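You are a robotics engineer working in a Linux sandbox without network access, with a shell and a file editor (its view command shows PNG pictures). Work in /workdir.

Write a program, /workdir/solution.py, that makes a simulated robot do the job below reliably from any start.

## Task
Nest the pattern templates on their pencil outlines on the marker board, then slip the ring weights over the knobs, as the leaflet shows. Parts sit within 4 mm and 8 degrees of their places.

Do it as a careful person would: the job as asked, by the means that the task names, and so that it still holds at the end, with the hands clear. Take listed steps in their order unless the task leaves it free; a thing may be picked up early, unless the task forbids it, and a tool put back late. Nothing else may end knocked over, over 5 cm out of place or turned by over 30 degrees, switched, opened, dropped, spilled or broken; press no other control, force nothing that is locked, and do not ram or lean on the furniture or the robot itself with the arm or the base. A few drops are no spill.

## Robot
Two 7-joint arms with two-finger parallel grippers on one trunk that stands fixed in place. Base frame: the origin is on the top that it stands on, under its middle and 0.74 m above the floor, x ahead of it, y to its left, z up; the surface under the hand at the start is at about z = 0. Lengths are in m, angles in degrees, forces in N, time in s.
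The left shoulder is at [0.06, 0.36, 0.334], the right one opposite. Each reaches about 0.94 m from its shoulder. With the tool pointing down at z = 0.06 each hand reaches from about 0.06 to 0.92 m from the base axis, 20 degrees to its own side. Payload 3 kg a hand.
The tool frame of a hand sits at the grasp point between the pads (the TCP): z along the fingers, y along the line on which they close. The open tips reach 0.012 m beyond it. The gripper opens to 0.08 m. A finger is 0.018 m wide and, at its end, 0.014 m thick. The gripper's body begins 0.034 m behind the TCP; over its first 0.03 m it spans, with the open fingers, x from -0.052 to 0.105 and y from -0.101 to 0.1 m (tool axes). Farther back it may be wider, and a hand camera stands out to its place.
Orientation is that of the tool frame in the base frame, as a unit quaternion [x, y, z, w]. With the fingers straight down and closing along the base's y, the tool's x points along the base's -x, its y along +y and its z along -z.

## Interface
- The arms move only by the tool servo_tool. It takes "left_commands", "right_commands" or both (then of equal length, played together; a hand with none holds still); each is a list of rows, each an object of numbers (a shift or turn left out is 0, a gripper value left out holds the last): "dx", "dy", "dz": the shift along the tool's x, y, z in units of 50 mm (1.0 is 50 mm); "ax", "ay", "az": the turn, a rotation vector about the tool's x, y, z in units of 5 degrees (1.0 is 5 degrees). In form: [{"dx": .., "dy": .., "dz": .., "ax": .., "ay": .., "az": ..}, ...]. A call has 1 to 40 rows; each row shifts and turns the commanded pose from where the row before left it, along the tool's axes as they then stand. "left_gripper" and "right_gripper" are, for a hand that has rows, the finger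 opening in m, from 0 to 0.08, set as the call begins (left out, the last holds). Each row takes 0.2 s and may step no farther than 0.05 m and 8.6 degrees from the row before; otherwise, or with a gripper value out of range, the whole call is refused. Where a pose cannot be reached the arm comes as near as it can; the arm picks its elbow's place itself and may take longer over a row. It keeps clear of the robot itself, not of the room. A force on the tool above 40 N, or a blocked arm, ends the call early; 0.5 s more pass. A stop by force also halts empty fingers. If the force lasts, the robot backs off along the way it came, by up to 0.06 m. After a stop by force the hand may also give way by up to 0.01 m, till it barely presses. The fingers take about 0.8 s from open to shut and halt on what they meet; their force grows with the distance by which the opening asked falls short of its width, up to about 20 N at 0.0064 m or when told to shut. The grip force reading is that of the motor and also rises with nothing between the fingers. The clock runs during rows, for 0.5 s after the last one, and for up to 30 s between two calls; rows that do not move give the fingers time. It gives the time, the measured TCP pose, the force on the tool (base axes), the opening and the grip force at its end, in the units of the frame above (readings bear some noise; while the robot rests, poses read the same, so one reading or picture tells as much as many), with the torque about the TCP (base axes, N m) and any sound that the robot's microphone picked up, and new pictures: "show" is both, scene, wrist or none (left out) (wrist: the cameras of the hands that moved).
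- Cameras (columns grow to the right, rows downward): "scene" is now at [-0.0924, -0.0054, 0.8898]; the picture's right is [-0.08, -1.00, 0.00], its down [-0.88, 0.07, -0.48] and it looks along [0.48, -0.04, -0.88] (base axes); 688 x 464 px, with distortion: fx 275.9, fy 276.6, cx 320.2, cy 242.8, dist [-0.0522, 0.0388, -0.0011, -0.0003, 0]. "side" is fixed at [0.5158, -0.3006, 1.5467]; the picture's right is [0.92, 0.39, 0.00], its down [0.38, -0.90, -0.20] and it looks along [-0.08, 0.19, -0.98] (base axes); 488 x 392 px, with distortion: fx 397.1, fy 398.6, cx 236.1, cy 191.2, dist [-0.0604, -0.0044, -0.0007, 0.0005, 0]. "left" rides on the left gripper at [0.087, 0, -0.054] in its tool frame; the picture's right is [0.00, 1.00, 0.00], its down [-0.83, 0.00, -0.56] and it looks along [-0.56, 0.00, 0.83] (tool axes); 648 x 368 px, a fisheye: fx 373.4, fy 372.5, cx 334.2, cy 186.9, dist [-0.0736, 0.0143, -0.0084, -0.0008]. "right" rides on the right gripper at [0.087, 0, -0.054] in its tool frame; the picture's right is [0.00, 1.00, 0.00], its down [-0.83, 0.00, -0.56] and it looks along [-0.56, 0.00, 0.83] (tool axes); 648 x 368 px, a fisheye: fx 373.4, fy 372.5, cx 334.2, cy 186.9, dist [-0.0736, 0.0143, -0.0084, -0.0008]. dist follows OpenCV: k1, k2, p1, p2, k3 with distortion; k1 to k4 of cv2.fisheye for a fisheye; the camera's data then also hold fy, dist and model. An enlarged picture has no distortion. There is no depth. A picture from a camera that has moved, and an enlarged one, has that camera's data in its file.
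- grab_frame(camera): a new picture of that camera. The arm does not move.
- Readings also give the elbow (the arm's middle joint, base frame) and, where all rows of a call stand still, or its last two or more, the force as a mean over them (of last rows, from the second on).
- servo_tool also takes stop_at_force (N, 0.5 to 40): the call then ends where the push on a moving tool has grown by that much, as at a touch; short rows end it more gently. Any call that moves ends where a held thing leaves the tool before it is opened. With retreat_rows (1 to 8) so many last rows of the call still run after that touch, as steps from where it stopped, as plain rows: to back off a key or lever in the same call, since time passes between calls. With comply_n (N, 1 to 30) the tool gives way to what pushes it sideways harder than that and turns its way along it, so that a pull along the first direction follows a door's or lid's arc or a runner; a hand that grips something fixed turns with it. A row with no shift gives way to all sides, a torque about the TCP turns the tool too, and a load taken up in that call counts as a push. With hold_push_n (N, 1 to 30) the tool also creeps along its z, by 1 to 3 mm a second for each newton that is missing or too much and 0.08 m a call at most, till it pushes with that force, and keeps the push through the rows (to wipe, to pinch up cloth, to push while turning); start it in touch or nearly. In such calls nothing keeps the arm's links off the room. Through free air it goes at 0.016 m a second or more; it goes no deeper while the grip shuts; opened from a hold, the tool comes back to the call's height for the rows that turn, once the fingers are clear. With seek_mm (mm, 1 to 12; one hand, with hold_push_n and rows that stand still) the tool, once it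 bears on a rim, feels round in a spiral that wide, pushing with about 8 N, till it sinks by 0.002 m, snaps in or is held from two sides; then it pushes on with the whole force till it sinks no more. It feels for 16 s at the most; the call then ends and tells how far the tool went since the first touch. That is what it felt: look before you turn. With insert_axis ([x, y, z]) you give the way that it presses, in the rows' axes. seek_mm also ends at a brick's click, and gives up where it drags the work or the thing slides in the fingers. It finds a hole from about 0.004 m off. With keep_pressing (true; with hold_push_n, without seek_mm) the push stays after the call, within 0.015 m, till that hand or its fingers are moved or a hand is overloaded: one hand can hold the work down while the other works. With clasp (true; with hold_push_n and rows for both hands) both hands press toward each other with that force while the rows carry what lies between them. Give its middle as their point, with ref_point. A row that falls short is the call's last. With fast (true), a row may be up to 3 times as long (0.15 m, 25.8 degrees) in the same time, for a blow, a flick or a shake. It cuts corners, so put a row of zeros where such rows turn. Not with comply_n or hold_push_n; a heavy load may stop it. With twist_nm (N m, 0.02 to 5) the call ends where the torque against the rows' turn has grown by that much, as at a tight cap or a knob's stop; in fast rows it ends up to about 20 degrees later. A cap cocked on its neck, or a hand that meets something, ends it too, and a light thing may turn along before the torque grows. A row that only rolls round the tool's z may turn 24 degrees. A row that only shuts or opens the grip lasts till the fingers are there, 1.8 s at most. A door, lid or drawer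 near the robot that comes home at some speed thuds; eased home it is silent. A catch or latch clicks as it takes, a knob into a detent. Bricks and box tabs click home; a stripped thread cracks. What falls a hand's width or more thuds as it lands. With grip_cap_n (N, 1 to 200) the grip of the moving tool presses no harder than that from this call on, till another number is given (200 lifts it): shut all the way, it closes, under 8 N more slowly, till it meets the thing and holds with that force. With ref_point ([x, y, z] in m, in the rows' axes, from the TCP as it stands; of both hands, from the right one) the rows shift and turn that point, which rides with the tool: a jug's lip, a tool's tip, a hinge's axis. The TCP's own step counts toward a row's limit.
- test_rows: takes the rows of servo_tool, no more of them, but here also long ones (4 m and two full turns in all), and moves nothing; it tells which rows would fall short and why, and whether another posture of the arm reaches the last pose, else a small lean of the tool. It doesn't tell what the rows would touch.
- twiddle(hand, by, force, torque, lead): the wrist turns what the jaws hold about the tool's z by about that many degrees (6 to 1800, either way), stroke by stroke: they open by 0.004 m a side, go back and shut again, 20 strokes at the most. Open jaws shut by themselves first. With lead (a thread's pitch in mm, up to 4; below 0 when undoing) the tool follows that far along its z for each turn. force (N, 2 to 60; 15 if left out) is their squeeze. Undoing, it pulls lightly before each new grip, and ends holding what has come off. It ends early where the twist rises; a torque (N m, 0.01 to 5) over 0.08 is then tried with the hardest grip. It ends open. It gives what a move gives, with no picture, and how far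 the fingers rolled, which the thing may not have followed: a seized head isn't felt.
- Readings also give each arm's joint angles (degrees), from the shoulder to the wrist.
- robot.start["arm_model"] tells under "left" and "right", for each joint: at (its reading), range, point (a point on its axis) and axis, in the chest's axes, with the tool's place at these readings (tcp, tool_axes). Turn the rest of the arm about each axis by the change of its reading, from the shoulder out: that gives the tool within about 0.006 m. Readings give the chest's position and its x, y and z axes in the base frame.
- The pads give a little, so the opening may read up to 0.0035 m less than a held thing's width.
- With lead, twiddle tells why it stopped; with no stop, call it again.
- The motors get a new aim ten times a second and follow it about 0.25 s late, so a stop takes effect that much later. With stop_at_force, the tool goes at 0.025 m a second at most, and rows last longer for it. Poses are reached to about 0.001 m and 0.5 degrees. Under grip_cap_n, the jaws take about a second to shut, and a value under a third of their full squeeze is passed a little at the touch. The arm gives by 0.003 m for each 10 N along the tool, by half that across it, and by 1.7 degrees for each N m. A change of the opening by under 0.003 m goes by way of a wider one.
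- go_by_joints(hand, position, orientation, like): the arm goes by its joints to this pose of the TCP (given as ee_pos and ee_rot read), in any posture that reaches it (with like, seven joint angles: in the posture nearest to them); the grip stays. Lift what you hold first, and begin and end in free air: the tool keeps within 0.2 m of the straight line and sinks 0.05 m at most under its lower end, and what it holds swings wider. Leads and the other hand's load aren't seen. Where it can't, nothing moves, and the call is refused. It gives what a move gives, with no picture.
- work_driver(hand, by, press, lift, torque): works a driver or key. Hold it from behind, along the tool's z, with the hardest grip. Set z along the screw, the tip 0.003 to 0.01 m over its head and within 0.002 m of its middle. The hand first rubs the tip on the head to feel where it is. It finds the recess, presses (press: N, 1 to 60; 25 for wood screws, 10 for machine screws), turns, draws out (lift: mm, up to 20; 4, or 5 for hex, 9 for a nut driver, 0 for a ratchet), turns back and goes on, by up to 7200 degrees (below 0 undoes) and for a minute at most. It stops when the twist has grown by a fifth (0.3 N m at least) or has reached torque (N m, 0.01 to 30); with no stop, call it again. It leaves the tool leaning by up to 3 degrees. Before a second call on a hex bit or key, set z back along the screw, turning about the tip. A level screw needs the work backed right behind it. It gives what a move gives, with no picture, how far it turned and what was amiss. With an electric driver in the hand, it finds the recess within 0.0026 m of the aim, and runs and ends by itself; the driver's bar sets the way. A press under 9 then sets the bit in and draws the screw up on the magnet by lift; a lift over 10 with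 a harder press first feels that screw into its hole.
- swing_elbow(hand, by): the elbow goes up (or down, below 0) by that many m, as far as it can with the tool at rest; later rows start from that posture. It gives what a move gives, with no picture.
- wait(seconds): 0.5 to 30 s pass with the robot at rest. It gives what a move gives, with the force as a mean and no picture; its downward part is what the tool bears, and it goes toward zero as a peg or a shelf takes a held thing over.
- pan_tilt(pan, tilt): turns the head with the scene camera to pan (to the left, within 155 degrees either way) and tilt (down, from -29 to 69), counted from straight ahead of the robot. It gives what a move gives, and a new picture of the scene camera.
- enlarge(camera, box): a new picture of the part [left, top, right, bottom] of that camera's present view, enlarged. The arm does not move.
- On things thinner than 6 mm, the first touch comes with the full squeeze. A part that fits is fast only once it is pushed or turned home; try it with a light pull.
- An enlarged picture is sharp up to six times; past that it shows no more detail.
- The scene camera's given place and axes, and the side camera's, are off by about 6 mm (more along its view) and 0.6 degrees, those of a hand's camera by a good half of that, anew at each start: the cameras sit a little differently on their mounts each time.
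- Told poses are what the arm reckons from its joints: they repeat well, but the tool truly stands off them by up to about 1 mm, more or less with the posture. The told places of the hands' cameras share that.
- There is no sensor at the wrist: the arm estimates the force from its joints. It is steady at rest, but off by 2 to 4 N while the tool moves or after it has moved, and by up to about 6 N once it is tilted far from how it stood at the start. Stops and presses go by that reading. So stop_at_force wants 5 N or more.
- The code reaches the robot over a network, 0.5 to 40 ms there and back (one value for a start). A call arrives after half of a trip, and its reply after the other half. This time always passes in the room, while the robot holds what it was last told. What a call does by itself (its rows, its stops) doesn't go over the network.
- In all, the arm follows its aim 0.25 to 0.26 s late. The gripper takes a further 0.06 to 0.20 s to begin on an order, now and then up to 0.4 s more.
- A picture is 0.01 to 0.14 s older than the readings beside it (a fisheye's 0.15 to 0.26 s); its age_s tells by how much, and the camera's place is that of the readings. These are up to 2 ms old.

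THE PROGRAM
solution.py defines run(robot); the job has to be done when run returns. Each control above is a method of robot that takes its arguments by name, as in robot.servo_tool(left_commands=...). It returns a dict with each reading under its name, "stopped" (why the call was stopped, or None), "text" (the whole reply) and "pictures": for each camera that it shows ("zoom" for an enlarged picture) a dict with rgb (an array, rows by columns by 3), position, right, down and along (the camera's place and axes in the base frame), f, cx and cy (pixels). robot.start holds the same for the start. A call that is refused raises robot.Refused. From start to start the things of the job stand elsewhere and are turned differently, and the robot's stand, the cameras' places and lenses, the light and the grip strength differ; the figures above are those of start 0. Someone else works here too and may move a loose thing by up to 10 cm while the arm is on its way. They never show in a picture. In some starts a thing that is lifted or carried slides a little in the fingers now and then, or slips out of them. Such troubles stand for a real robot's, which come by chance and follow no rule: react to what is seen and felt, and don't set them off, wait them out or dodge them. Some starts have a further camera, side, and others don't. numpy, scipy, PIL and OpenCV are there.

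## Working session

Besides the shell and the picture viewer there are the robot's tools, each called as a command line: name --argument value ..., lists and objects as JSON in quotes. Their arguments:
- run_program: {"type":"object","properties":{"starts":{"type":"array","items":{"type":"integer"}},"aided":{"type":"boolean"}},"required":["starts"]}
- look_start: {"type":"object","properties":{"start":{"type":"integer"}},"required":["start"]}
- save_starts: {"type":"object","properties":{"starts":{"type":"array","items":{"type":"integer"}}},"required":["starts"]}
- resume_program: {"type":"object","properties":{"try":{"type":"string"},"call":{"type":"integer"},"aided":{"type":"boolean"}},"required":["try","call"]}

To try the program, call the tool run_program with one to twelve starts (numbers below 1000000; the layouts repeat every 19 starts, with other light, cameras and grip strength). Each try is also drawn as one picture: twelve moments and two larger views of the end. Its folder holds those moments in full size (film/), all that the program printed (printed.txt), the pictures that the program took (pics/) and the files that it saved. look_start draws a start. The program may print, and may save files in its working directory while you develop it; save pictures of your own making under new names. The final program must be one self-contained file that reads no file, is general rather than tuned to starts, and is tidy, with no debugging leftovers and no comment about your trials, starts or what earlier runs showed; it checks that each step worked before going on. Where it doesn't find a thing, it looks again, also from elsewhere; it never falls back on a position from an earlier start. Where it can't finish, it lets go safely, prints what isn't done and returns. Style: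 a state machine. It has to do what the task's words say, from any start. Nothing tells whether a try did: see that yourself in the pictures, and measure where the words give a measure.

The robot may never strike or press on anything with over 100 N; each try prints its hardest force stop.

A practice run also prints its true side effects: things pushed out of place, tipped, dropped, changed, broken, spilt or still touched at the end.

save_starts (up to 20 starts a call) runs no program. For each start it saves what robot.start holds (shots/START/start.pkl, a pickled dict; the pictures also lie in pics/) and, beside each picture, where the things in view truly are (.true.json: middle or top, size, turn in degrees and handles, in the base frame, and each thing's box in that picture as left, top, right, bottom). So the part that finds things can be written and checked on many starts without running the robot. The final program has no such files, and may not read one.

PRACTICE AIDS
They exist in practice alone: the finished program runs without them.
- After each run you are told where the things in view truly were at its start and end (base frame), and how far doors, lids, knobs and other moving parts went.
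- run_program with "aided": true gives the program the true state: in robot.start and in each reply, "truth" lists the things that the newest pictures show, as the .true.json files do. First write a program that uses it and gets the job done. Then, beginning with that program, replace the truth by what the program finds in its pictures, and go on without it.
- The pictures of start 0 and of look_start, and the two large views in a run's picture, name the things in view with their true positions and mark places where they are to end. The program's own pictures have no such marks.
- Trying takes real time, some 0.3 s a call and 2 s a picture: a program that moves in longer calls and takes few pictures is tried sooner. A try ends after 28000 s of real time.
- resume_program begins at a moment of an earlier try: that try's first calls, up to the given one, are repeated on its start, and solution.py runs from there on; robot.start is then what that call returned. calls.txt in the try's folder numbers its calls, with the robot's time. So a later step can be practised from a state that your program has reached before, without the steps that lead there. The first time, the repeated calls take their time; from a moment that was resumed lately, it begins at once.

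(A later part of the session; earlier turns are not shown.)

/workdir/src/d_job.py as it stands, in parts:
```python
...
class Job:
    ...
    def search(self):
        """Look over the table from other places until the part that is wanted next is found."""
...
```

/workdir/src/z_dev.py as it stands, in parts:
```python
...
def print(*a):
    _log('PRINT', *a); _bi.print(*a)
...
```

View /tmp/a.png

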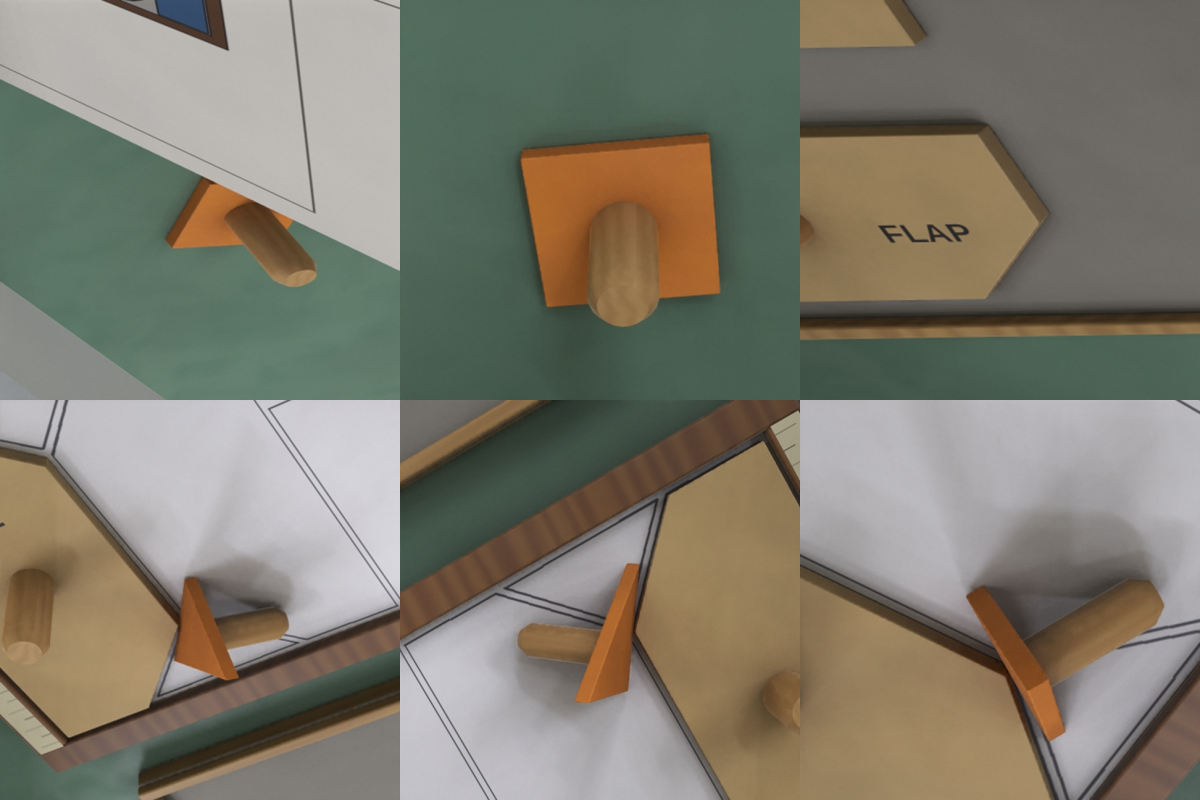

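```bash
cd /workdir && cat src/b_vision.py | sed -n 1,330p
```

```text
# ------------------------------------------------------------------------------------------ vision

CAMERA_ON_TOOL = make_pose(rot(1, -34.2 * DEG) @ rot(2, 90 * DEG), (0.087, 0, -0.054))
HALF_TURN = make_pose(rot(2, np.pi))
MAT_WARMTH, MAT_GREENNESS = -0.07, 0.22


def finger_boxes(width):
    """The fingers and the front of the gripper's body, as ranges of x, y and z in the tool frame."""
    boxes = [((-0.024, 0.024), (-0.103, 0.103), (-0.06, -0.035))]
    for sign in (1, -1):
        for inner, outer, z in ((0, 0.0145, (-0.009, 0.011)), (0.009, 0.021, (-0.018, -0.009)),
                                (0.011, 0.027, (-0.036, -0.018))):
            boxes.append(((-0.0095, 0.0095), (sign * (width / 2 + inner), sign * (width / 2 + outer)), z))
    return boxes


class Camera:
    """A hand camera: its lens, and how it truly sits and tints compared with what is told."""

    def __init__(self, picture):
        self.lens = picture
        self.mount = np.eye(4)
        self.stretch = np.ones(2)
        self.calibrated = False
        self.tint = None

    def box_around(self, points):
        """A box of the fisheye picture whose square enlargement holds these points of the camera's frame."""
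        lens = self.lens
        slopes = np.clip(points[:, :2] / np.maximum(points[:, 2:], 0.01), -1, (1, 0.65))
        middle = np.clip((slopes.min(0) + slopes.max(0)) / 2, (-1, -0.38), (1, 0.38))
        half = max(np.abs(slopes - middle).max(), 0.12)
        middle[0] = np.clip(middle[0], half - 1, 1 - half)
        ends = middle + [(-half, 0), (half, 0)]
        angle = np.arctan(np.linalg.norm(ends, axis=1, keepdims=True))
        bent = angle * (1 + sum(k * angle ** (2 * i + 2) for i, k in enumerate(lens["dist"])))
        columns, rows = (unit(ends) * bent * lens["f"] + (lens["cx"], lens["cy"])).T
        box = (columns[0], rows.mean() - 12, columns[1], rows.mean() + 12)
        return np.clip(box, 0, lens["rgb"].shape[1::-1] * 2).astype(int).tolist()

    def wide_box(self):
        lens = self.lens
        half = np.array([0.78, 0.34]) * lens["f"]
        return [int(v) for sign in (-1, 1) for v in (lens["cx"], lens["cy"]) + sign * half]


class View:
    """An enlarged picture of a hand camera, as layers of warmth, greenness and brightness."""

    def __init__(self, picture, camera, tool_position, finger_width):
        self.camera = camera
        axes = Rotation.from_matrix(np.c_[picture["right"], picture["down"], picture["along"]]).as_matrix()
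        self.tool = make_pose(axes @ CAMERA_ON_TOOL[:3, :3].T, tool_position)
        self.focal, self.centre = picture["f"], np.array([picture["cx"], picture["cy"]])
        middle = (np.array(picture["rgb"].shape[1::-1]) / 2 - self.centre) / self.focal
        self.depth = self.pose[2, 3] / max(-axes[2] @ (*middle, 1), 0.3)
        self.pixel_size = self.depth / self.focal
        red, green, blue = cv2.split(np.log(cv2.GaussianBlur(picture["rgb"].astype(np.float32), (0, 0), 0.7) + 3))
        self.layers = cv2.merge([red - blue, green - (red + blue) / 2, (red + green + blue) / 3])
        if camera.tint is None:
            mat = self.layers[(self.layers[..., 1] > 0.13) & (np.abs(self.layers[..., 0]) < 0.3)]
            if len(mat) < 0.03 * red.size:
                raise Trouble("the table is not in view")
            camera.tint = np.median(mat, 0)[:2] - (MAT_WARMTH, MAT_GREENNESS)
        self.layers[..., :2] -= camera.tint
        self.clear = np.ones(red.shape, np.uint8)
        margin = (0.4 * MM if camera.calibrated else 8 * MM) * np.array([-1, 1])
        for box in finger_boxes(finger_width):
            self.blank(self.clear, apply(self.tool, np.array(list(product(*(np.sort(box) + margin))))))

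    @property
    def pose(self):
        return self.tool @ CAMERA_ON_TOOL @ self.camera.mount

    def local(self, points):
        pose = self.pose
        return (points - pose[:3, 3]) @ pose[:3, :3] * (*self.camera.stretch, 1)

    def project(self, points):
        local = self.local(points)
        return local[..., :2] / np.maximum(local[..., 2:], 5 * MM) * self.focal + self.centre

    def blank(self, mask, points):
        """Clear the part of a mask that a convex body covers."""
        if (self.local(points)[:, 2] > 5 * MM).all():
            cv2.fillConvexPoly(mask, cv2.convexHull(np.round(self.project(points)).astype(np.int32)), 0)

    def sample(self, points, ignore=()):
        """The layers at a grid of points, and which points are in view and not on an ignored body."""
        mask = self.clear.copy()
        for body in ignore:
            self.blank(mask, body)
        pixels = self.project(points).astype(np.float32)
        return (cv2.remap(self.layers, pixels, None, cv2.INTER_LINEAR, borderMode=cv2.BORDER_REPLICATE),
                cv2.remap(mask, pixels, None, cv2.INTER_NEAREST) > 0)

    def onto_level(self, points, z):
        """The points at this height that the camera sees in line with the given ones."""
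        eye = self.pose[:3, 3]
        return eye + (points - eye) * (z - eye[2]) / (points[..., 2:] - eye[2])


def likeness(colour, layers):
    """How much each sample looks like a colour, from 0 to 1."""
    warmth, greenness = layers[..., 0], layers[..., 1]
    if colour == "blue":
        return ramp(warmth, -0.22, -0.42)
    if colour == "tan":
        return ramp(warmth, 0.25, 0.4) * ramp(warmth, 1.0, 0.85)
    if colour == "orange":
        return ramp(warmth, 0.68, 0.92)
    if colour == "deep orange":
        return ramp(warmth, 0.88, 1.02)
    if colour == "wood":
        return ramp(warmth, 0.15, 0.35)
    if colour == "not green":
        return 1 - likeness("green", layers)
    if colour == "green":
        return ramp(greenness, 0.09, 0.15) * ramp(np.abs(warmth - MAT_WARMTH), 0.28, 0.18)
    return ramp(greenness, 0.16, 0.1) * ramp(np.abs(warmth), 0.38, 0.26)


class TopView:
    """A square of a plane as the views show it from above; columns run along its x, rows along its y."""

    def __init__(self, views, middle, half, cell, plane=np.eye(4), ignore=()):
        steps = np.arange(-round(half / cell), round(half / cell) + 1) * cell
        self.cell, self.plane = cell, plane
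        self.points = np.stack(np.meshgrid(middle[0] + steps, middle[1] + steps), -1)
        self.samples = [view.sample(apply(plane, at_height(self.points, 0)), ignore) for view in views]
        self.seen = np.any([seen for _, seen in self.samples], 0)

    def colour(self, colour):
        maps = []
        for layers, seen in self.samples:
            like, brightness = likeness(colour, layers), np.ascontiguousarray(layers[..., 2])
            if colour == "black":
                brightness = brightness + layers[..., 1] * 2 / 3
                around = cv2.morphologyEx(brightness, cv2.MORPH_CLOSE, np.ones((round(0.07 / self.cell),) * 2))
                like = like * ramp(around - brightness, 0.3, 0.45)
            elif colour == "white":
                mat = np.median(brightness[seen & (likeness("green", layers) > 0.9)])
                like = like * ramp(brightness - mat, 0.25, 0.5)
            maps.append(like * seen)
        return np.max(maps, 0).astype(np.float32)

    def inside(self, outline):
        corners = np.round((outline[:, :2] - self.points[0, 0]) / self.cell * 16).astype(np.int32)
        return cv2.fillPoly(np.zeros(self.seen.shape, np.uint8), [corners], 1, shift=4) > 0

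    def disc(self, diameter):
        return cv2.getStructuringElement(cv2.MORPH_ELLIPSE, (round(diameter / self.cell) | 1,) * 2)

    def blobs(self, mask, least_width):
        """The points of each patch of a mask that is at least so wide."""
        mask = cv2.morphologyEx(mask.astype(np.uint8), cv2.MORPH_OPEN, self.disc(least_width))
        count, labels = cv2.connectedComponents(mask)
        return [self.points[labels == label] for label in range(1, count)]

    def match(self, outline, yaws, bands, allowed=True):
        """The best score and pose for an outline; bands are (map, from, to) by distance outside it."""
        reach = round((np.linalg.norm(outline, axis=1).max() + max(b[2] for b in bands)) / self.cell) + 2
        best = (-np.inf, None)
        for yaw in yaws:
            corners = np.round((outline @ rot(2, yaw)[:2, :2].T / self.cell + reach) * 16).astype(np.int32)
            shape = cv2.fillPoly(np.zeros((2 * reach + 1,) * 2, np.uint8), [corners], 1, shift=4)
            outside = self.cell * (cv2.distanceTransform(1 - shape, cv2.DIST_L2, 3)
                                   - cv2.distanceTransform(shape, cv2.DIST_L2, 3) + shape)
            score = 0
            for layer, low, high in bands:
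                band = ((outside >= low) & (outside <= high)).astype(np.float32)
                score = score + cv2.filter2D(layer, -1, band / band.sum(), borderType=cv2.BORDER_CONSTANT)
            score = np.where(allowed, score, -np.inf)
            peak = np.unravel_index(np.argmax(score), score.shape)
            if score[peak] > best[0]:
                best = (float(score[peak]), self.plane @ flat_pose(*self.points[peak], 0, yaw))
        return best


def solve(residuals, spreads, scale, guess=0.0):
    """Robust least squares for a change whose terms are expected to stay within their spreads."""
    change, spreads = np.zeros(len(spreads)) + guess, np.maximum(spreads, 1e-7)
    for _ in range(4):
        error = residuals(change)
        slopes = np.stack([residuals(change + step) - error for step in np.eye(len(change)) * 1e-6], 1) / 1e-6
        weights = 1 / (1 + (error / scale) ** 2) ** 2 / max(scale, 0.8 * MM) ** 2
        change -= np.linalg.solve(slopes.T * weights @ slopes + np.diag(spreads ** -2.0),
                                  slopes.T @ (weights * error) + change / spreads ** 2)
    return change


@dataclass
class Sighting:
    """Points of a model, each seen in a plane through the camera, and how many were looked for."""
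    points: np.ndarray
    planes: np.ndarray
    sought: int

    def __add__(self, other):
        return Sighting(np.vstack([self.points, other.points]), np.vstack([self.planes, other.planes]),
                        self.sought + other.sought)

    def errors(self, view, pose):
        return np.sum(view.local(apply(pose, self.points)) * self.planes, 1)

    def support(self, view, pose):
        """The share of the points in view that were seen where this pose puts them."""
        tolerance = max(0.6 * MM, 1.2 * view.pixel_size)
        return np.sum(np.abs(self.errors(view, pose)) < tolerance) / max(self.sought, 16)


class Scan:
    """Profiles of a view across the edges of a model."""
    BLUR = 2.0

    def __init__(self, view, pose, points, normals, reach, ignore):
        self.view, self.points, self.reach = view, points, reach
        self.step = np.clip(view.pixel_size / 2, 0.12 * MM, 0.5 * MM)
        count = round((reach + 3 * MM) / self.step)
        self.offsets = np.arange(-count, count + 1) * self.step
        self.world, self.across = apply(pose, points), normals @ pose[:3, :2].T
        self.along = np.cross(pose[:3, 2], self.across)
        lines = self.world[:, None] + self.offsets[:, None] * self.across[:, None]
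        strips = np.vstack([lines + shift * self.along[:, None] for shift in (-0.6 * MM, 0, 0.6 * MM)])
        layers, seen = view.sample(strips, ignore)
        self.layers, self.seen = np.mean(np.split(layers, 3), 0), np.all(np.split(seen, 3), 0)
        self.smooth = gaussian_filter1d(self.layers, self.BLUR, axis=1)
        self.slope = gaussian_filter1d(self.layers, self.BLUR, axis=1, order=1) * 3.5 * self.BLUR

    def contrast(self, darkening):
        """The strength of the edge at each sample; a step to a darker shade counts only where asked."""
        warmth, greenness, shade = np.moveaxis(self.slope, -1, 0)
        shade = shade * (np.reshape(darkening, (-1, 1)) | (shade > 0))
        return np.sqrt(warmth ** 2 + 2 * greenness ** 2 + 0.5 * shade ** 2)

    def sighting(self, response, least, plates):
        """Take each profile's strongest peak of the response, the nearer the better."""
        rows = np.arange(len(response))
        wanted = self.seen[:, np.abs(self.offsets) < MM].all(1)
        wanted &= self.view.local(self.world)[:, 2] < 1.6 * self.view.depth
        wanted[wanted] = ~behind(self.view, self.world[wanted], plates)
        peaks = (response >= np.roll(response, 1, 1)) & (response >= np.roll(response, -1, 1)) & self.seen
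        merit = response * peaks * np.maximum(1 - (self.offsets / self.reach) ** 2, 0) * (response > least)
        best = np.clip(np.argmax(merit, 1), 1, len(self.offsets) - 2)
        before, top, after = (response[rows, best + i] for i in (-1, 0, 1))
        offset = self.offsets[best] + self.step * (after - before) / np.maximum(4 * top - 2 * (before + after), 1e-6)
        found = self.world + offset[:, None] * self.across
        planes = unit(np.cross(self.view.local(found), self.view.local(found + self.along * MM)))
        good = wanted & (merit[rows, best] > 0)
        return Sighting(self.points[good], planes[good], int(wanted.sum()))


def inward(profiles, samples=6):
    """For each sample of the profiles, the value that lies so many samples farther in."""
    return np.roll(profiles, samples, 1)


def behind(view, points, plates):
    """Which points the camera cannot see for one of these level plates."""
    eye, hidden = view.pose[:3, 3], np.zeros(len(points), bool)
    for plate in plates:
        share = (plate[:, 2].mean() - points[:, 2]) / (eye[2] - points[:, 2])
        crossing = (points + share[:, None] * (eye - points))[:, :2]
        near = (share > 0) & (np.abs(crossing - plate[:, :2].mean(0)) < np.ptp(plate[:, :2], axis=0)).all(1)
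        hidden[near] |= distance_outside(plate[:, :2], crossing[near]) < 0.6 * MM
    return hidden


def edge_points(view, pose, outline):
    """Points along an outline, the normals there, and how wide a wall of unit height looks from the camera."""
    points, normals = border_points(outline, np.clip(np.ptp(outline) / 36, MM, 6 * MM))
    eye = np.linalg.solve(pose, view.pose)[:3, 3]
    return points, normals, np.sum((eye[:2] - points) * normals, 1) / eye[2]


def sight_rim(view, pose, outline, height, colour, reach, plates=(), ignore=()):
    """Find the silhouette of a frame or tray: the foot of the walls in view, the top of the others."""
    points, normals, walls = edge_points(view, pose, outline)
    scan = Scan(view, pose, np.c_[points, height * (walls < 0)], normals, reach, ignore)
    like = likeness(colour, scan.smooth)
    return scan.sighting(scan.contrast(walls < 0) * inward(like) * (1 - 0.6 * inward(like, -6)), 0.07, plates)


def sight_part(view, pose, part, reach, plates, ignore):
    """Find a part's edges: its shade darkens where its top face ends, its hue changes at its silhouette."""
    kind = part.kind
    points, normals, walls = edge_points(view, pose @ part.pose, kind.outline)
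    top, rim = (Scan(view, pose, apply(part.pose, np.c_[points, kind.thickness * up]), normals @ part.pose[:2, :2].T,
                     reach, ignore) for up in (np.ones(len(points)), walls < 0))
    within = (top.offsets < -MM) & top.seen & (likeness(kind.colour, top.smooth) > 0.5)
    if not within.any():
        return top.sighting(0.0 * within, 1, plates)
    paint = np.median(top.smooth[within], 0)
    spread = np.array([0.2, 0.03, 0]) * abs(paint[0]) + (0.12, 0.07, 0.8 if kind.colour == "orange" else 0.5)
    face = ramp(np.linalg.norm((top.smooth - paint) / spread, axis=-1), 1.3, 0.7)
    top_hue, rim_hue = (ramp(np.linalg.norm(((scan.smooth - paint) / spread)[..., :2], axis=-1), 1.5, 0.7)
                        for scan in (top, rim))
    if kind.colour == "black":
        rim_hue = np.maximum(rim_hue, ramp(rim.smooth[..., 2] - paint[2], 0.4, 0.1))
    wide_wall = ramp(walls * kind.thickness / top.step, 3, 8)[:, None]
    response = (np.maximum(-top.slope[..., 2], 0) * (1 - wide_wall * (1 - inward(top_hue, -4)))
                + 0.7 * rim.contrast(False) * inward(rim_hue) * (1 - 0.5 * inward(rim_hue, -6)))
    return top.sighting(response * np.minimum(inward(face), inward(face, round(2.5 * MM / top.step))), 0.04, plates)


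class Pencil:
    """The pencil outlines: points on them, and how far the next line runs beside each."""

    def __init__(self):
        outlines = [Part(slot.kind, slot.pose).plate(0)[:, :2] for slot in leaflet_slots() if slot.kind is not RING]
        rows = []
        for outline in outlines:
            points, normals = border_points(outline, 5 * MM)
            gap = np.min([distance_outside(other, points) for other in outlines if other is not outline], 0)
            plain = ((gap < 3 * MM) | (gap > 5 * MM)) & (distance_outside(BOARD_INSIDE, points) < -8 * MM)
            rows.append(np.c_[points, normals, gap][plain])
        rows = np.vstack(rows)
        self.points, self.normals, self.gaps = at_height(rows[:, :2], PAPER_Z), rows[:, 2:4], rows[:, 4]

    def sight(self, view, pose, reach, plates, ignore):
        scan = Scan(view, pose, self.points, self.normals, reach, ignore)
        blur = 2.0
        dark = np.maximum(gaussian_filter1d(scan.layers[..., 2], blur, axis=1, order=2), 0) * 3 * blur ** 2
        dark *= likeness("white", scan.layers)
        beside = np.array([np.interp(scan.offsets + gap * (gap < 3 * MM), scan.offsets, row)
                           for row, gap in zip(dark, self.gaps)])
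        return scan.sighting(np.sqrt(dark * beside), 0.04, plates)
```

```bash
cd /workdir && cat src/b_vision.py | sed -n 330,500p
```

```text
def track(view, start, sight, spreads, reaches):
    """Refine a pose by its edges, sought within shrinking reaches; gives the pose and its support."""
    change = np.zeros(6)
    for reach in reaches:
        sighting = sight(start @ nudge(change), reach)
        if len(sighting.points) < 6:
            return start, 0.0
        change = solve(lambda c: sighting.errors(view, start @ nudge(c)), spreads, reach / 2.5, change)
    return start @ nudge(change), sighting.support(view, start @ nudge(change))


# How far a pose may be from its guess, along and about its x, y and z; and the reaches to seek its edges in.
LEVEL = (0.02, 0.02, 0, 0, 0, 20 * DEG)
NEARLY_LEVEL = (0.02, 0.02, 0.01, 0.4 * DEG, 0.4 * DEG, 20 * DEG)
STEADY = (2 * MM, 2 * MM, 0.4 * MM, 0.2 * DEG, 0.2 * DEG, 2 * DEG)
SHIFTED = (7 * MM, 7 * MM, 0.01 * MM, 0.01 * DEG, 0.01 * DEG, 12 * DEG)
PROPPED = (6 * MM, 6 * MM, 5 * MM, 14 * DEG, 14 * DEG, 12 * DEG)
GRIPPED = (0.6 * MM, 0.15 * MM, 0.2 * MM, 0.1 * DEG, 0.2 * DEG, 2 * DEG)
SLID = (3 * MM, 0.3 * MM, 4 * MM, 0.2 * DEG, 12 * DEG, 20 * DEG)
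ROUGH = millimetres(18, 12, 8, 5, 3, 2, 1.2)
COARSE, FINE = ROUGH[2:], ROUGH[4:]


def best_of(results):
    return max(results, key=lambda result: result[1])


def pivot_of(view, part, spreads):
    """The frame on a part that the spreads are taken in; if it is held, y runs from finger to finger."""
    tool = np.linalg.solve(part.pose, view.tool)
    return flat_pose(0, 0, tool[2, 3], np.arctan2(-tool[0, 1], tool[1, 1])) if spreads in (GRIPPED, SLID) else np.eye(4)


def track_part(view, part, spreads, reaches, others=()):
    """Refine the pose of a part among others; gives the pose and its support."""
    kind, pivot = part.kind, pivot_of(view, part, spreads)
    plates = [other.plate() for other in others if other.kind is not RING]
    handles, model = [other.handle() for other in others], Part(kind, np.linalg.inv(pivot))

    def sight(pose, reach):
        own = [] if kind is RING else [Part(kind, pose @ model.pose).handle()]
        return sight_part(view, pose, model, reach, plates, handles + own)

    spreads = np.array(spreads) * (1, 1, 1, 1, 1, kind is not RING)
    pose, support = track(view, part.pose @ pivot, sight, spreads, reaches)
    return pose @ model.pose, support


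def face_share(view, part, others=()):
    """How much of what is in view of a part's top face has the part's colour."""
    kind = part.kind
    border = border_points(kind.outline, 4 * MM)[0]
    points = apply(part.pose, at_height(np.vstack([0.85 * border, 0.6 * border]), kind.thickness))
    own = [] if kind is RING else [part.handle()]
    layers, seen = view.sample(points[None], [other.handle() for other in others] + own)
    seen = seen[0] & ~behind(view, points, [other.plate() for other in others])
    return np.sum(likeness(kind.colour, layers[0, seen]) > 0.3) / max(seen.sum(), 1)


def seek_part(view, part, spreads, others=()):
    """Find a part that is too far off to be tracked: the best of many guesses are varied again and again."""
    kind, pivot, random = part.kind, pivot_of(view, part, spreads), np.random.default_rng(0)
    points, normals = border_points(kind.outline[::1 + len(kind.outline) // 20], np.ptp(kind.outline) / 14)
    results = []
    for breadth in (0.4, 0.7, 1.0, 1.5):
        changes = random.normal(0, spreads, (1500, 6)) * breadth
        for band in millimetres(4, 3, 2.5, 2, 1.5, 1):
            poses = part.pose @ pivot @ nudge(changes) @ np.linalg.inv(pivot)
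            hidden = (np.linalg.inv(poses) @ view.pose[:, 3])[:, :2] @ normals.T < np.sum(points * normals, 1)
            inner, seen = view.sample(apply(poses, at_height(points - band * normals, kind.thickness)))
            outer, also_seen = view.sample(apply(poses, at_height(points + band * normals, 0))
                                           + kind.thickness * hidden[..., None] * poses[:, None, :3, 2])
            edge = ramp(np.linalg.norm((inner - outer) * (1, 2, 0.5), axis=-1), 0.05, 0.25)
            scores = np.where(seen & also_seen, likeness(kind.colour, inner) * edge, 0.4).mean(1)
            order = np.argsort(0.003 * np.sum((changes / spreads) ** 2, 1) - scores)
            scatter = np.minimum(0.6 * band / np.repeat([1, min(kind.radius, 0.04)], 3), np.array(spreads) / 2)
            changes = np.repeat(changes[order[:30]], 30, 0) + random.normal(0, scatter, (900, 6))
        pose, support = track_part(view, Part(kind, poses[order[0]]), spreads, FINE, others)
        results.append((pose, support - 0.03 * breadth))
    return best_of(results)


class Silhouette:
    """What a view shows round a point in the colours of a template's plate and of its knob."""

    def __init__(self, view, kind, middle, others):
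        half = kind.radius + 0.035
        self.view, self.level = view, middle[2]
        self.top = top = TopView([view], middle, half, half / 45, flat_pose(0, 0, self.level),
                                 [other.plate() for other in others if other.kind.colour == kind.colour])
        self.paint, self.wood = top.colour(kind.colour.replace("orange", "deep orange")), top.colour("tan")

    def overlap(self, part):
        """How well a part in any pose accounts for it, from 0 to 1."""
        plate, knob = (self.top.inside(hull(self.view.onto_level(body, self.level))) & self.top.seen
                       for body in (np.vstack([part.plate(0), part.plate()]), part.handle()))
        if (self.view.pose - part.pose)[:, 3] @ part.pose[:, 2] < 0:
            knob &= ~plate
        both = plate | knob
        return (self.paint[plate & ~knob].sum() + self.wood[knob].sum()) / (both.sum() + self.paint[~both].sum() + 1)


def fit_silhouettes(silhouettes, kind, guesses):
    """The template, whichever way it lies, that best fits several silhouettes; the worst fit is its certainty."""
    random = np.random.default_rng(0)
    for scatter in millimetres(5, 4, 3, 2.5, 2, 1.5, 1, 0.7, 0.4, 0):
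        fits = np.array([[silhouette.overlap(Part(kind, pose)) for silhouette in silhouettes] for pose in guesses])
        best = np.argsort(-fits.sum(1))[:15]
        changes = random.normal(0, scatter / np.repeat([1, 0.7 * min(kind.radius, 0.04)], 3), (300, 6))
        guesses = np.vstack([guesses[best[:1]], guesses[np.resize(best, 300)] @ nudge(changes)])
    return Part(kind, guesses[0], fits[best[0]].min(), silhouettes)


def seek_toppled(views, kind, middle, others):
    """The best fit for a template that has fallen over near a point."""
    random, count = np.random.default_rng(len(views)), 3000
    turns = Rotation.from_euler("ZYZ", random.uniform((0, 60, 0), (360, 150, 360), (count, 3)) * DEG).as_matrix()
    guesses = make_pose(turns, random.normal(middle, 0.3 * kind.radius, (count, 3)))
    guesses[:, 2, 3] += random.uniform(0, FRAME_Z, count) - apply(guesses, at_height(kind.outline, 0))[..., 2].min(1)
    return fit_silhouettes(tuple(Silhouette(view, kind, middle, others) for view in views), kind, guesses)


class Board:
    """The marker board, measured by its frame, its pencil outlines and the templates on them."""

    def __init__(self):
        self.pencil, self.slots, self.pose = Pencil(), leaflet_slots(), None

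    def outline(self, scale=1.0):
        return apply(self.pose, at_height(BOARD_OUTSIDE * scale, 0))

    def parts(self, pose):
        return [Part(slot.kind, pose @ slot.seat) for slot in self.slots if slot.seat is not None]

    def target(self, slot):
        """Where to aim a slot's part: a ring round the knob as that stands, a template clear of its neighbours."""
        plates = [part for part in self.parts(np.eye(4)) if part.kind is not RING]
        if slot.kind is RING:
            below = next((plate.pose for plate in plates if difference(plate.pose, slot.pose)[0] < 0.01), slot.pose)
            return flat_pose(*(below - slot.pose)[:2, 3]) @ slot.pose

        def merit(shift):
            own = Part(slot.kind, slot.pose).plate()[:, :2] + shift
            gaps = [1.5 * MM, -distance_outside(BOARD_INSIDE, own).max()]
            for other in (plate.plate()[:, :2] for plate in plates):
                gaps += [distance_outside(other, own).min(), distance_outside(own, other).min()]
            return min(gaps) - 0.3 * np.linalg.norm(shift)

        return flat_pose(*max(product(np.linspace(-1.2, 1.2, 9) * MM, repeat=2), key=merit)) @ slot.pose

    def sight(self, view, pose, reach, others):
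        parts = self.parts(pose) + list(others)
        plates = [part.plate(z) for part in parts for z in (0.5 * MM, None)]
        handles = [part.handle() for part in parts]
        sighting = sight_rim(view, pose, BOARD_OUTSIDE, FRAME_Z, "not green", reach, plates, handles)
        if reach < 9 * MM:
            sighting += self.pencil.sight(view, pose, reach, plates, handles)
            for part in self.parts(np.eye(4)):
                if part.kind is not RING:
                    sighting += sight_part(view, pose, part, reach, plates[len(plates) - 2 * len(others):], handles)
        return sighting

    def track(self, view, pose, spreads, reaches, others=()):
        return track(view, pose, lambda p, reach: self.sight(view, p, reach, others), spreads, reaches)

    def track_frame(self, view, guess):
        """The pose and support by the frame alone, the board lying the same way round as before."""
        guess = min((guess, guess @ HALF_TURN), key=lambda pose: difference(pose, self.pose)[1])
        return track(view, guess, lambda pose, reach: sight_rim(view, pose, BOARD_OUTSIDE, FRAME_Z, "not green", reach),
                     NEARLY_LEVEL, ROUGH)
```

```bash
cd /workdir && cat ttop.py; sed -n 60,113p src/z_dev.py | cut -c1-260
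```

```text
from vc import *
import time
def toppled_guesses(kind,middle,random,n=2500):
    angles=random.uniform((0,60,0),(360,150,360),(n,3))*DEG
    poses=make_pose(Rotation.from_euler('ZYZ',angles).as_matrix(),at_height(random.normal(middle[:2],0.35*kind.radius,(n,2)),0))
    poses[:,2,3]=random.uniform(0,FRAME_Z,n)-apply(poses,at_height(kind.outline,0))[...,2].min(1)
    return poses
def show(v,part):
    im=v.rgb[:,:,::-1].copy()
    for o,c in((part.plate(0),(255,255,0)),(part.plate(),(0,255,0)),(part.handle()[:16],(255,0,255)),(part.handle()[16:],(255,0,255))):
        cv2.polylines(im,[np.round(v.project(o)*16).astype(np.int32)],True,c,1,cv2.LINE_AA,4)
    return im
if __name__=='__main__':
    R=Run('027_20017'); vs={c['n']:c for c in R.cases}
    ims=[]
    for ns in ((252,429,494),(429,494,553)):
        views=[R.view(vs[n]) for n in ns]; print([v.pose[:3,3] for v in views])
        mid=np.array([.362,-.245,.02])
        for kind in (DIAMOND,VENT):
            t=time.time()
            s=[Silhouette(v,kind,mid,[]) for v in views]
            p,f=seek_toppled(s,kind,toppled_guesses(kind,mid,np.random.default_rng(1)))
            print(kind.name,p[:3,3]*1000,p[:3,2],tilt_of(p)/DEG,[round(x.overlap(Part(kind,p)),2) for x in s],time.time()-t,(p@(0,0,.015,1))[:3]*1000)
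            if kind is DIAMOND: ims+=[show(v,Part(kind,p)) for v in views]
    montage(ims,3,400)
def _bcal(s, views, poses):
    p, e = _bc(s, views, poses); _log('    CAL', _p6(p), f'err {e*1000:.2f} mount', _p6(views[0].camera.mount), (views[0].camera.stretch - 1) * 100); return p, e
Board.calibrate = _bcal
_rg = recognise
def recognise(view, kinds, middle, radius, others=()):
    sc, p = _rg(view, kinds, middle, radius, others)
    _case(view, 'rec', [k.name for k in kinds], middle, radius, _ps(others))
    _log(f'    recognise v{view.n}', kinds[0].colour, middle * 1000, f'{sc:.2f}', p and (p.kind.name, _p6(p.pose))); return sc, p
_sl = Job.sight_place
def _sload(s, v, part):
    g = _sl(s, v, part); _D['goal'] = g; _log('    LOAD vs goal', _rel(g, part.pose), f'misfit {part.kind.misfit(g, part.pose)*1000:.2f} w {s.plan.arm.width*1000:.1f} F', _D['rec'][-2][2][s.plan.arm.side + '_force'][2]); return g
Job.sight_place = _sload
_se = Job.settle
def _settle(s):
    n = _D['n']; r = _se(s); _log('    SETTLE', r, _D['n'] - n, _rel(_D['goal'], s.plan.arm.tool @ s.held), f'h {(s.plan.arm.tool @ s.held - s.plan.goal)[2, 3]*1000:.1f}'); return r
Job.settle = _settle
_fs = face_share
def face_share(*a):
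    _D['face'] = r = _fs(*a); return r
_cs = Job.check_seat
def _cseat(s, view, board, slot, tol):
    _D['sups'] = []; ok = _cs(s, view, board, slot, tol)
    _log('    SEAT', slot.kind.name, _D['sups'], f"face {_D.pop('face', -1):.2f}", ok and (_rel(slot.pose, slot.seat) + f' misfit {slot.kind.misfit(slot.pose, slot.seat)*1000:.2f}')); return ok
Job.check_seat = _cseat
_ca = Arm.check_arrival
def _carr(s, reply, goal):
    _ca(s, reply, goal)
    if difference(s.tool, goal)[0] > 0.001 or difference(s.tool, goal)[1] > 0.6 * DEG: _log('    arrival', _rel(goal, s.tool))
Arm.check_arrival = _carr
def _wrap(st):
    f = getattr(Job, st.name.lower())
    def g(s):
        _D['state'] = st.name; _log(st.name); r = f(s)
        if st is State.CHOOSE and r is State.APPROACH:
            p = s.plan; _log(f'  PLAN {p.part.kind.name} {p.arm.side} cost {p.cost:.2f} lean {np.degrees(np.arcsin(p.grip[2,0])):.0f}', 'from', p.part.pose[:3, 3] * 1000, 'to', p.goal[:2, 3] * 1000, 'slot' if p.slot else 'DRAG' if p.by_bore else 'SPARE', np.de
        if st is State.SURVEY: _log('  board', _p6(s.board.pose), 'leaflet', _p6(s.room.leaflet), 'table', s.room.table_outline()[0] * 1000, len(s.room.trays))
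        if st is State.FIND_PARTS: _log('  LOOSE', len(s.loose), sorted(p.kind.name[:4] for p in s.loose))
        return r
    setattr(Job, st.name.lower(), g)
for _s in State:
    if _s is not State.DONE: _wrap(_s)
def run(robot):
    _D['log'] = open('log.txt', 'w') if _D['save'] else _sys.stdout
    try: Job(_Spy(robot)).run()
    except Exception: print(_tb.format_exc())
    if _D['save']:
        st = dict(robot.start); st['pictures'] = {k: v for k, v in st['pictures'].items() if k in ('left', 'right')}
        _pickle.dump((st, _D['rec'], _D['cases']), open('rec.pkl', 'wb'))
_fsil = fit_silhouettes
def fit_silhouettes(sil, kind, guesses):
    p = _fsil(sil, kind, guesses)
    for x in sil: _case(x.view, 'rec', 'sil', kind.name, p.pose, [y.view.n for y in sil])
    _log(f'    measure SIL {[x.view.n for x in sil]} {kind.name}', [round(float(x.overlap(p)), 2) for x in sil], (p.pose @ (0, 0, .015, 1))[:3] * 1000, f'tilt {tilt_of(p.pose)/DEG:.0f} head {np.degrees(np.arctan2(p.pose[1,2], p.pose[0,2])):.0f}')
    return p
```

```bash
cd /workdir && python3 - <<'E'
import glob,re
for f in sorted(glob.glob('runs/02[2-7]_*/log.txt')):
    P=[(re.search(r'PLAN (.*?) (left|right)',l).group(1),'SPARE' in l or 'DRAG' in l,l) for l in open(f) if 'PLAN' in l]
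    out=[]
    for i,(k,sp,l) in enumerate(P):
        if sp:
            nxt=next((p[0] for p in P[i:] if not p[1]),None)
            if nxt!=k: out.append((l[1:6].strip(),k,nxt))
    if out: print(f,out)
E
sed -n 500,603p src/b_vision.py | grep -n "def recognise" -A28
```

```text
83:def recognise(view, kinds, middle, radius, others=()):
84-    """The part of one of these kinds that best matches what lies near a point, with its score."""
85-    cell = 1.5 * MM if max(kind.radius for kind in kinds) > 0.04 else MM
86-    best = (0.0, None)
87-    for kind in kinds:
88-        top = TopView([view], middle, radius + kind.radius + 0.03, cell, flat_pose(0, 0, 3 * MM + kind.thickness))
89-        taken = np.zeros_like(top.seen)
90-        for other in others:
91-            if other.kind.colour == kind.colour:
92-                taken |= top.inside(other.plate())
93-        like = top.colour(kind.colour)
94-        inside = np.where(top.seen, like * np.where(taken, 0.4, 1), 0.4).astype(np.float32)
95-        around = np.where(top.seen & ~taken, -like, -0.2).astype(np.float32)
96-        yaws = np.arange(0, 360 / kind.symmetry - 5, 6) * DEG
97-        near = np.linalg.norm(top.points - middle[:2], axis=-1) < radius
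98-        bands = [(inside / 2, -0.1, 0), (inside / 2, -5 * MM, 0), (around, 2 * MM, 7 * MM)]
99-        score, pose = top.match(kind.outline, yaws, bands, near)
100-        if score > best[0]:
101-            best = (score, Part(kind, raised(pose, -kind.thickness)))
102-    return best
103-
104-
```

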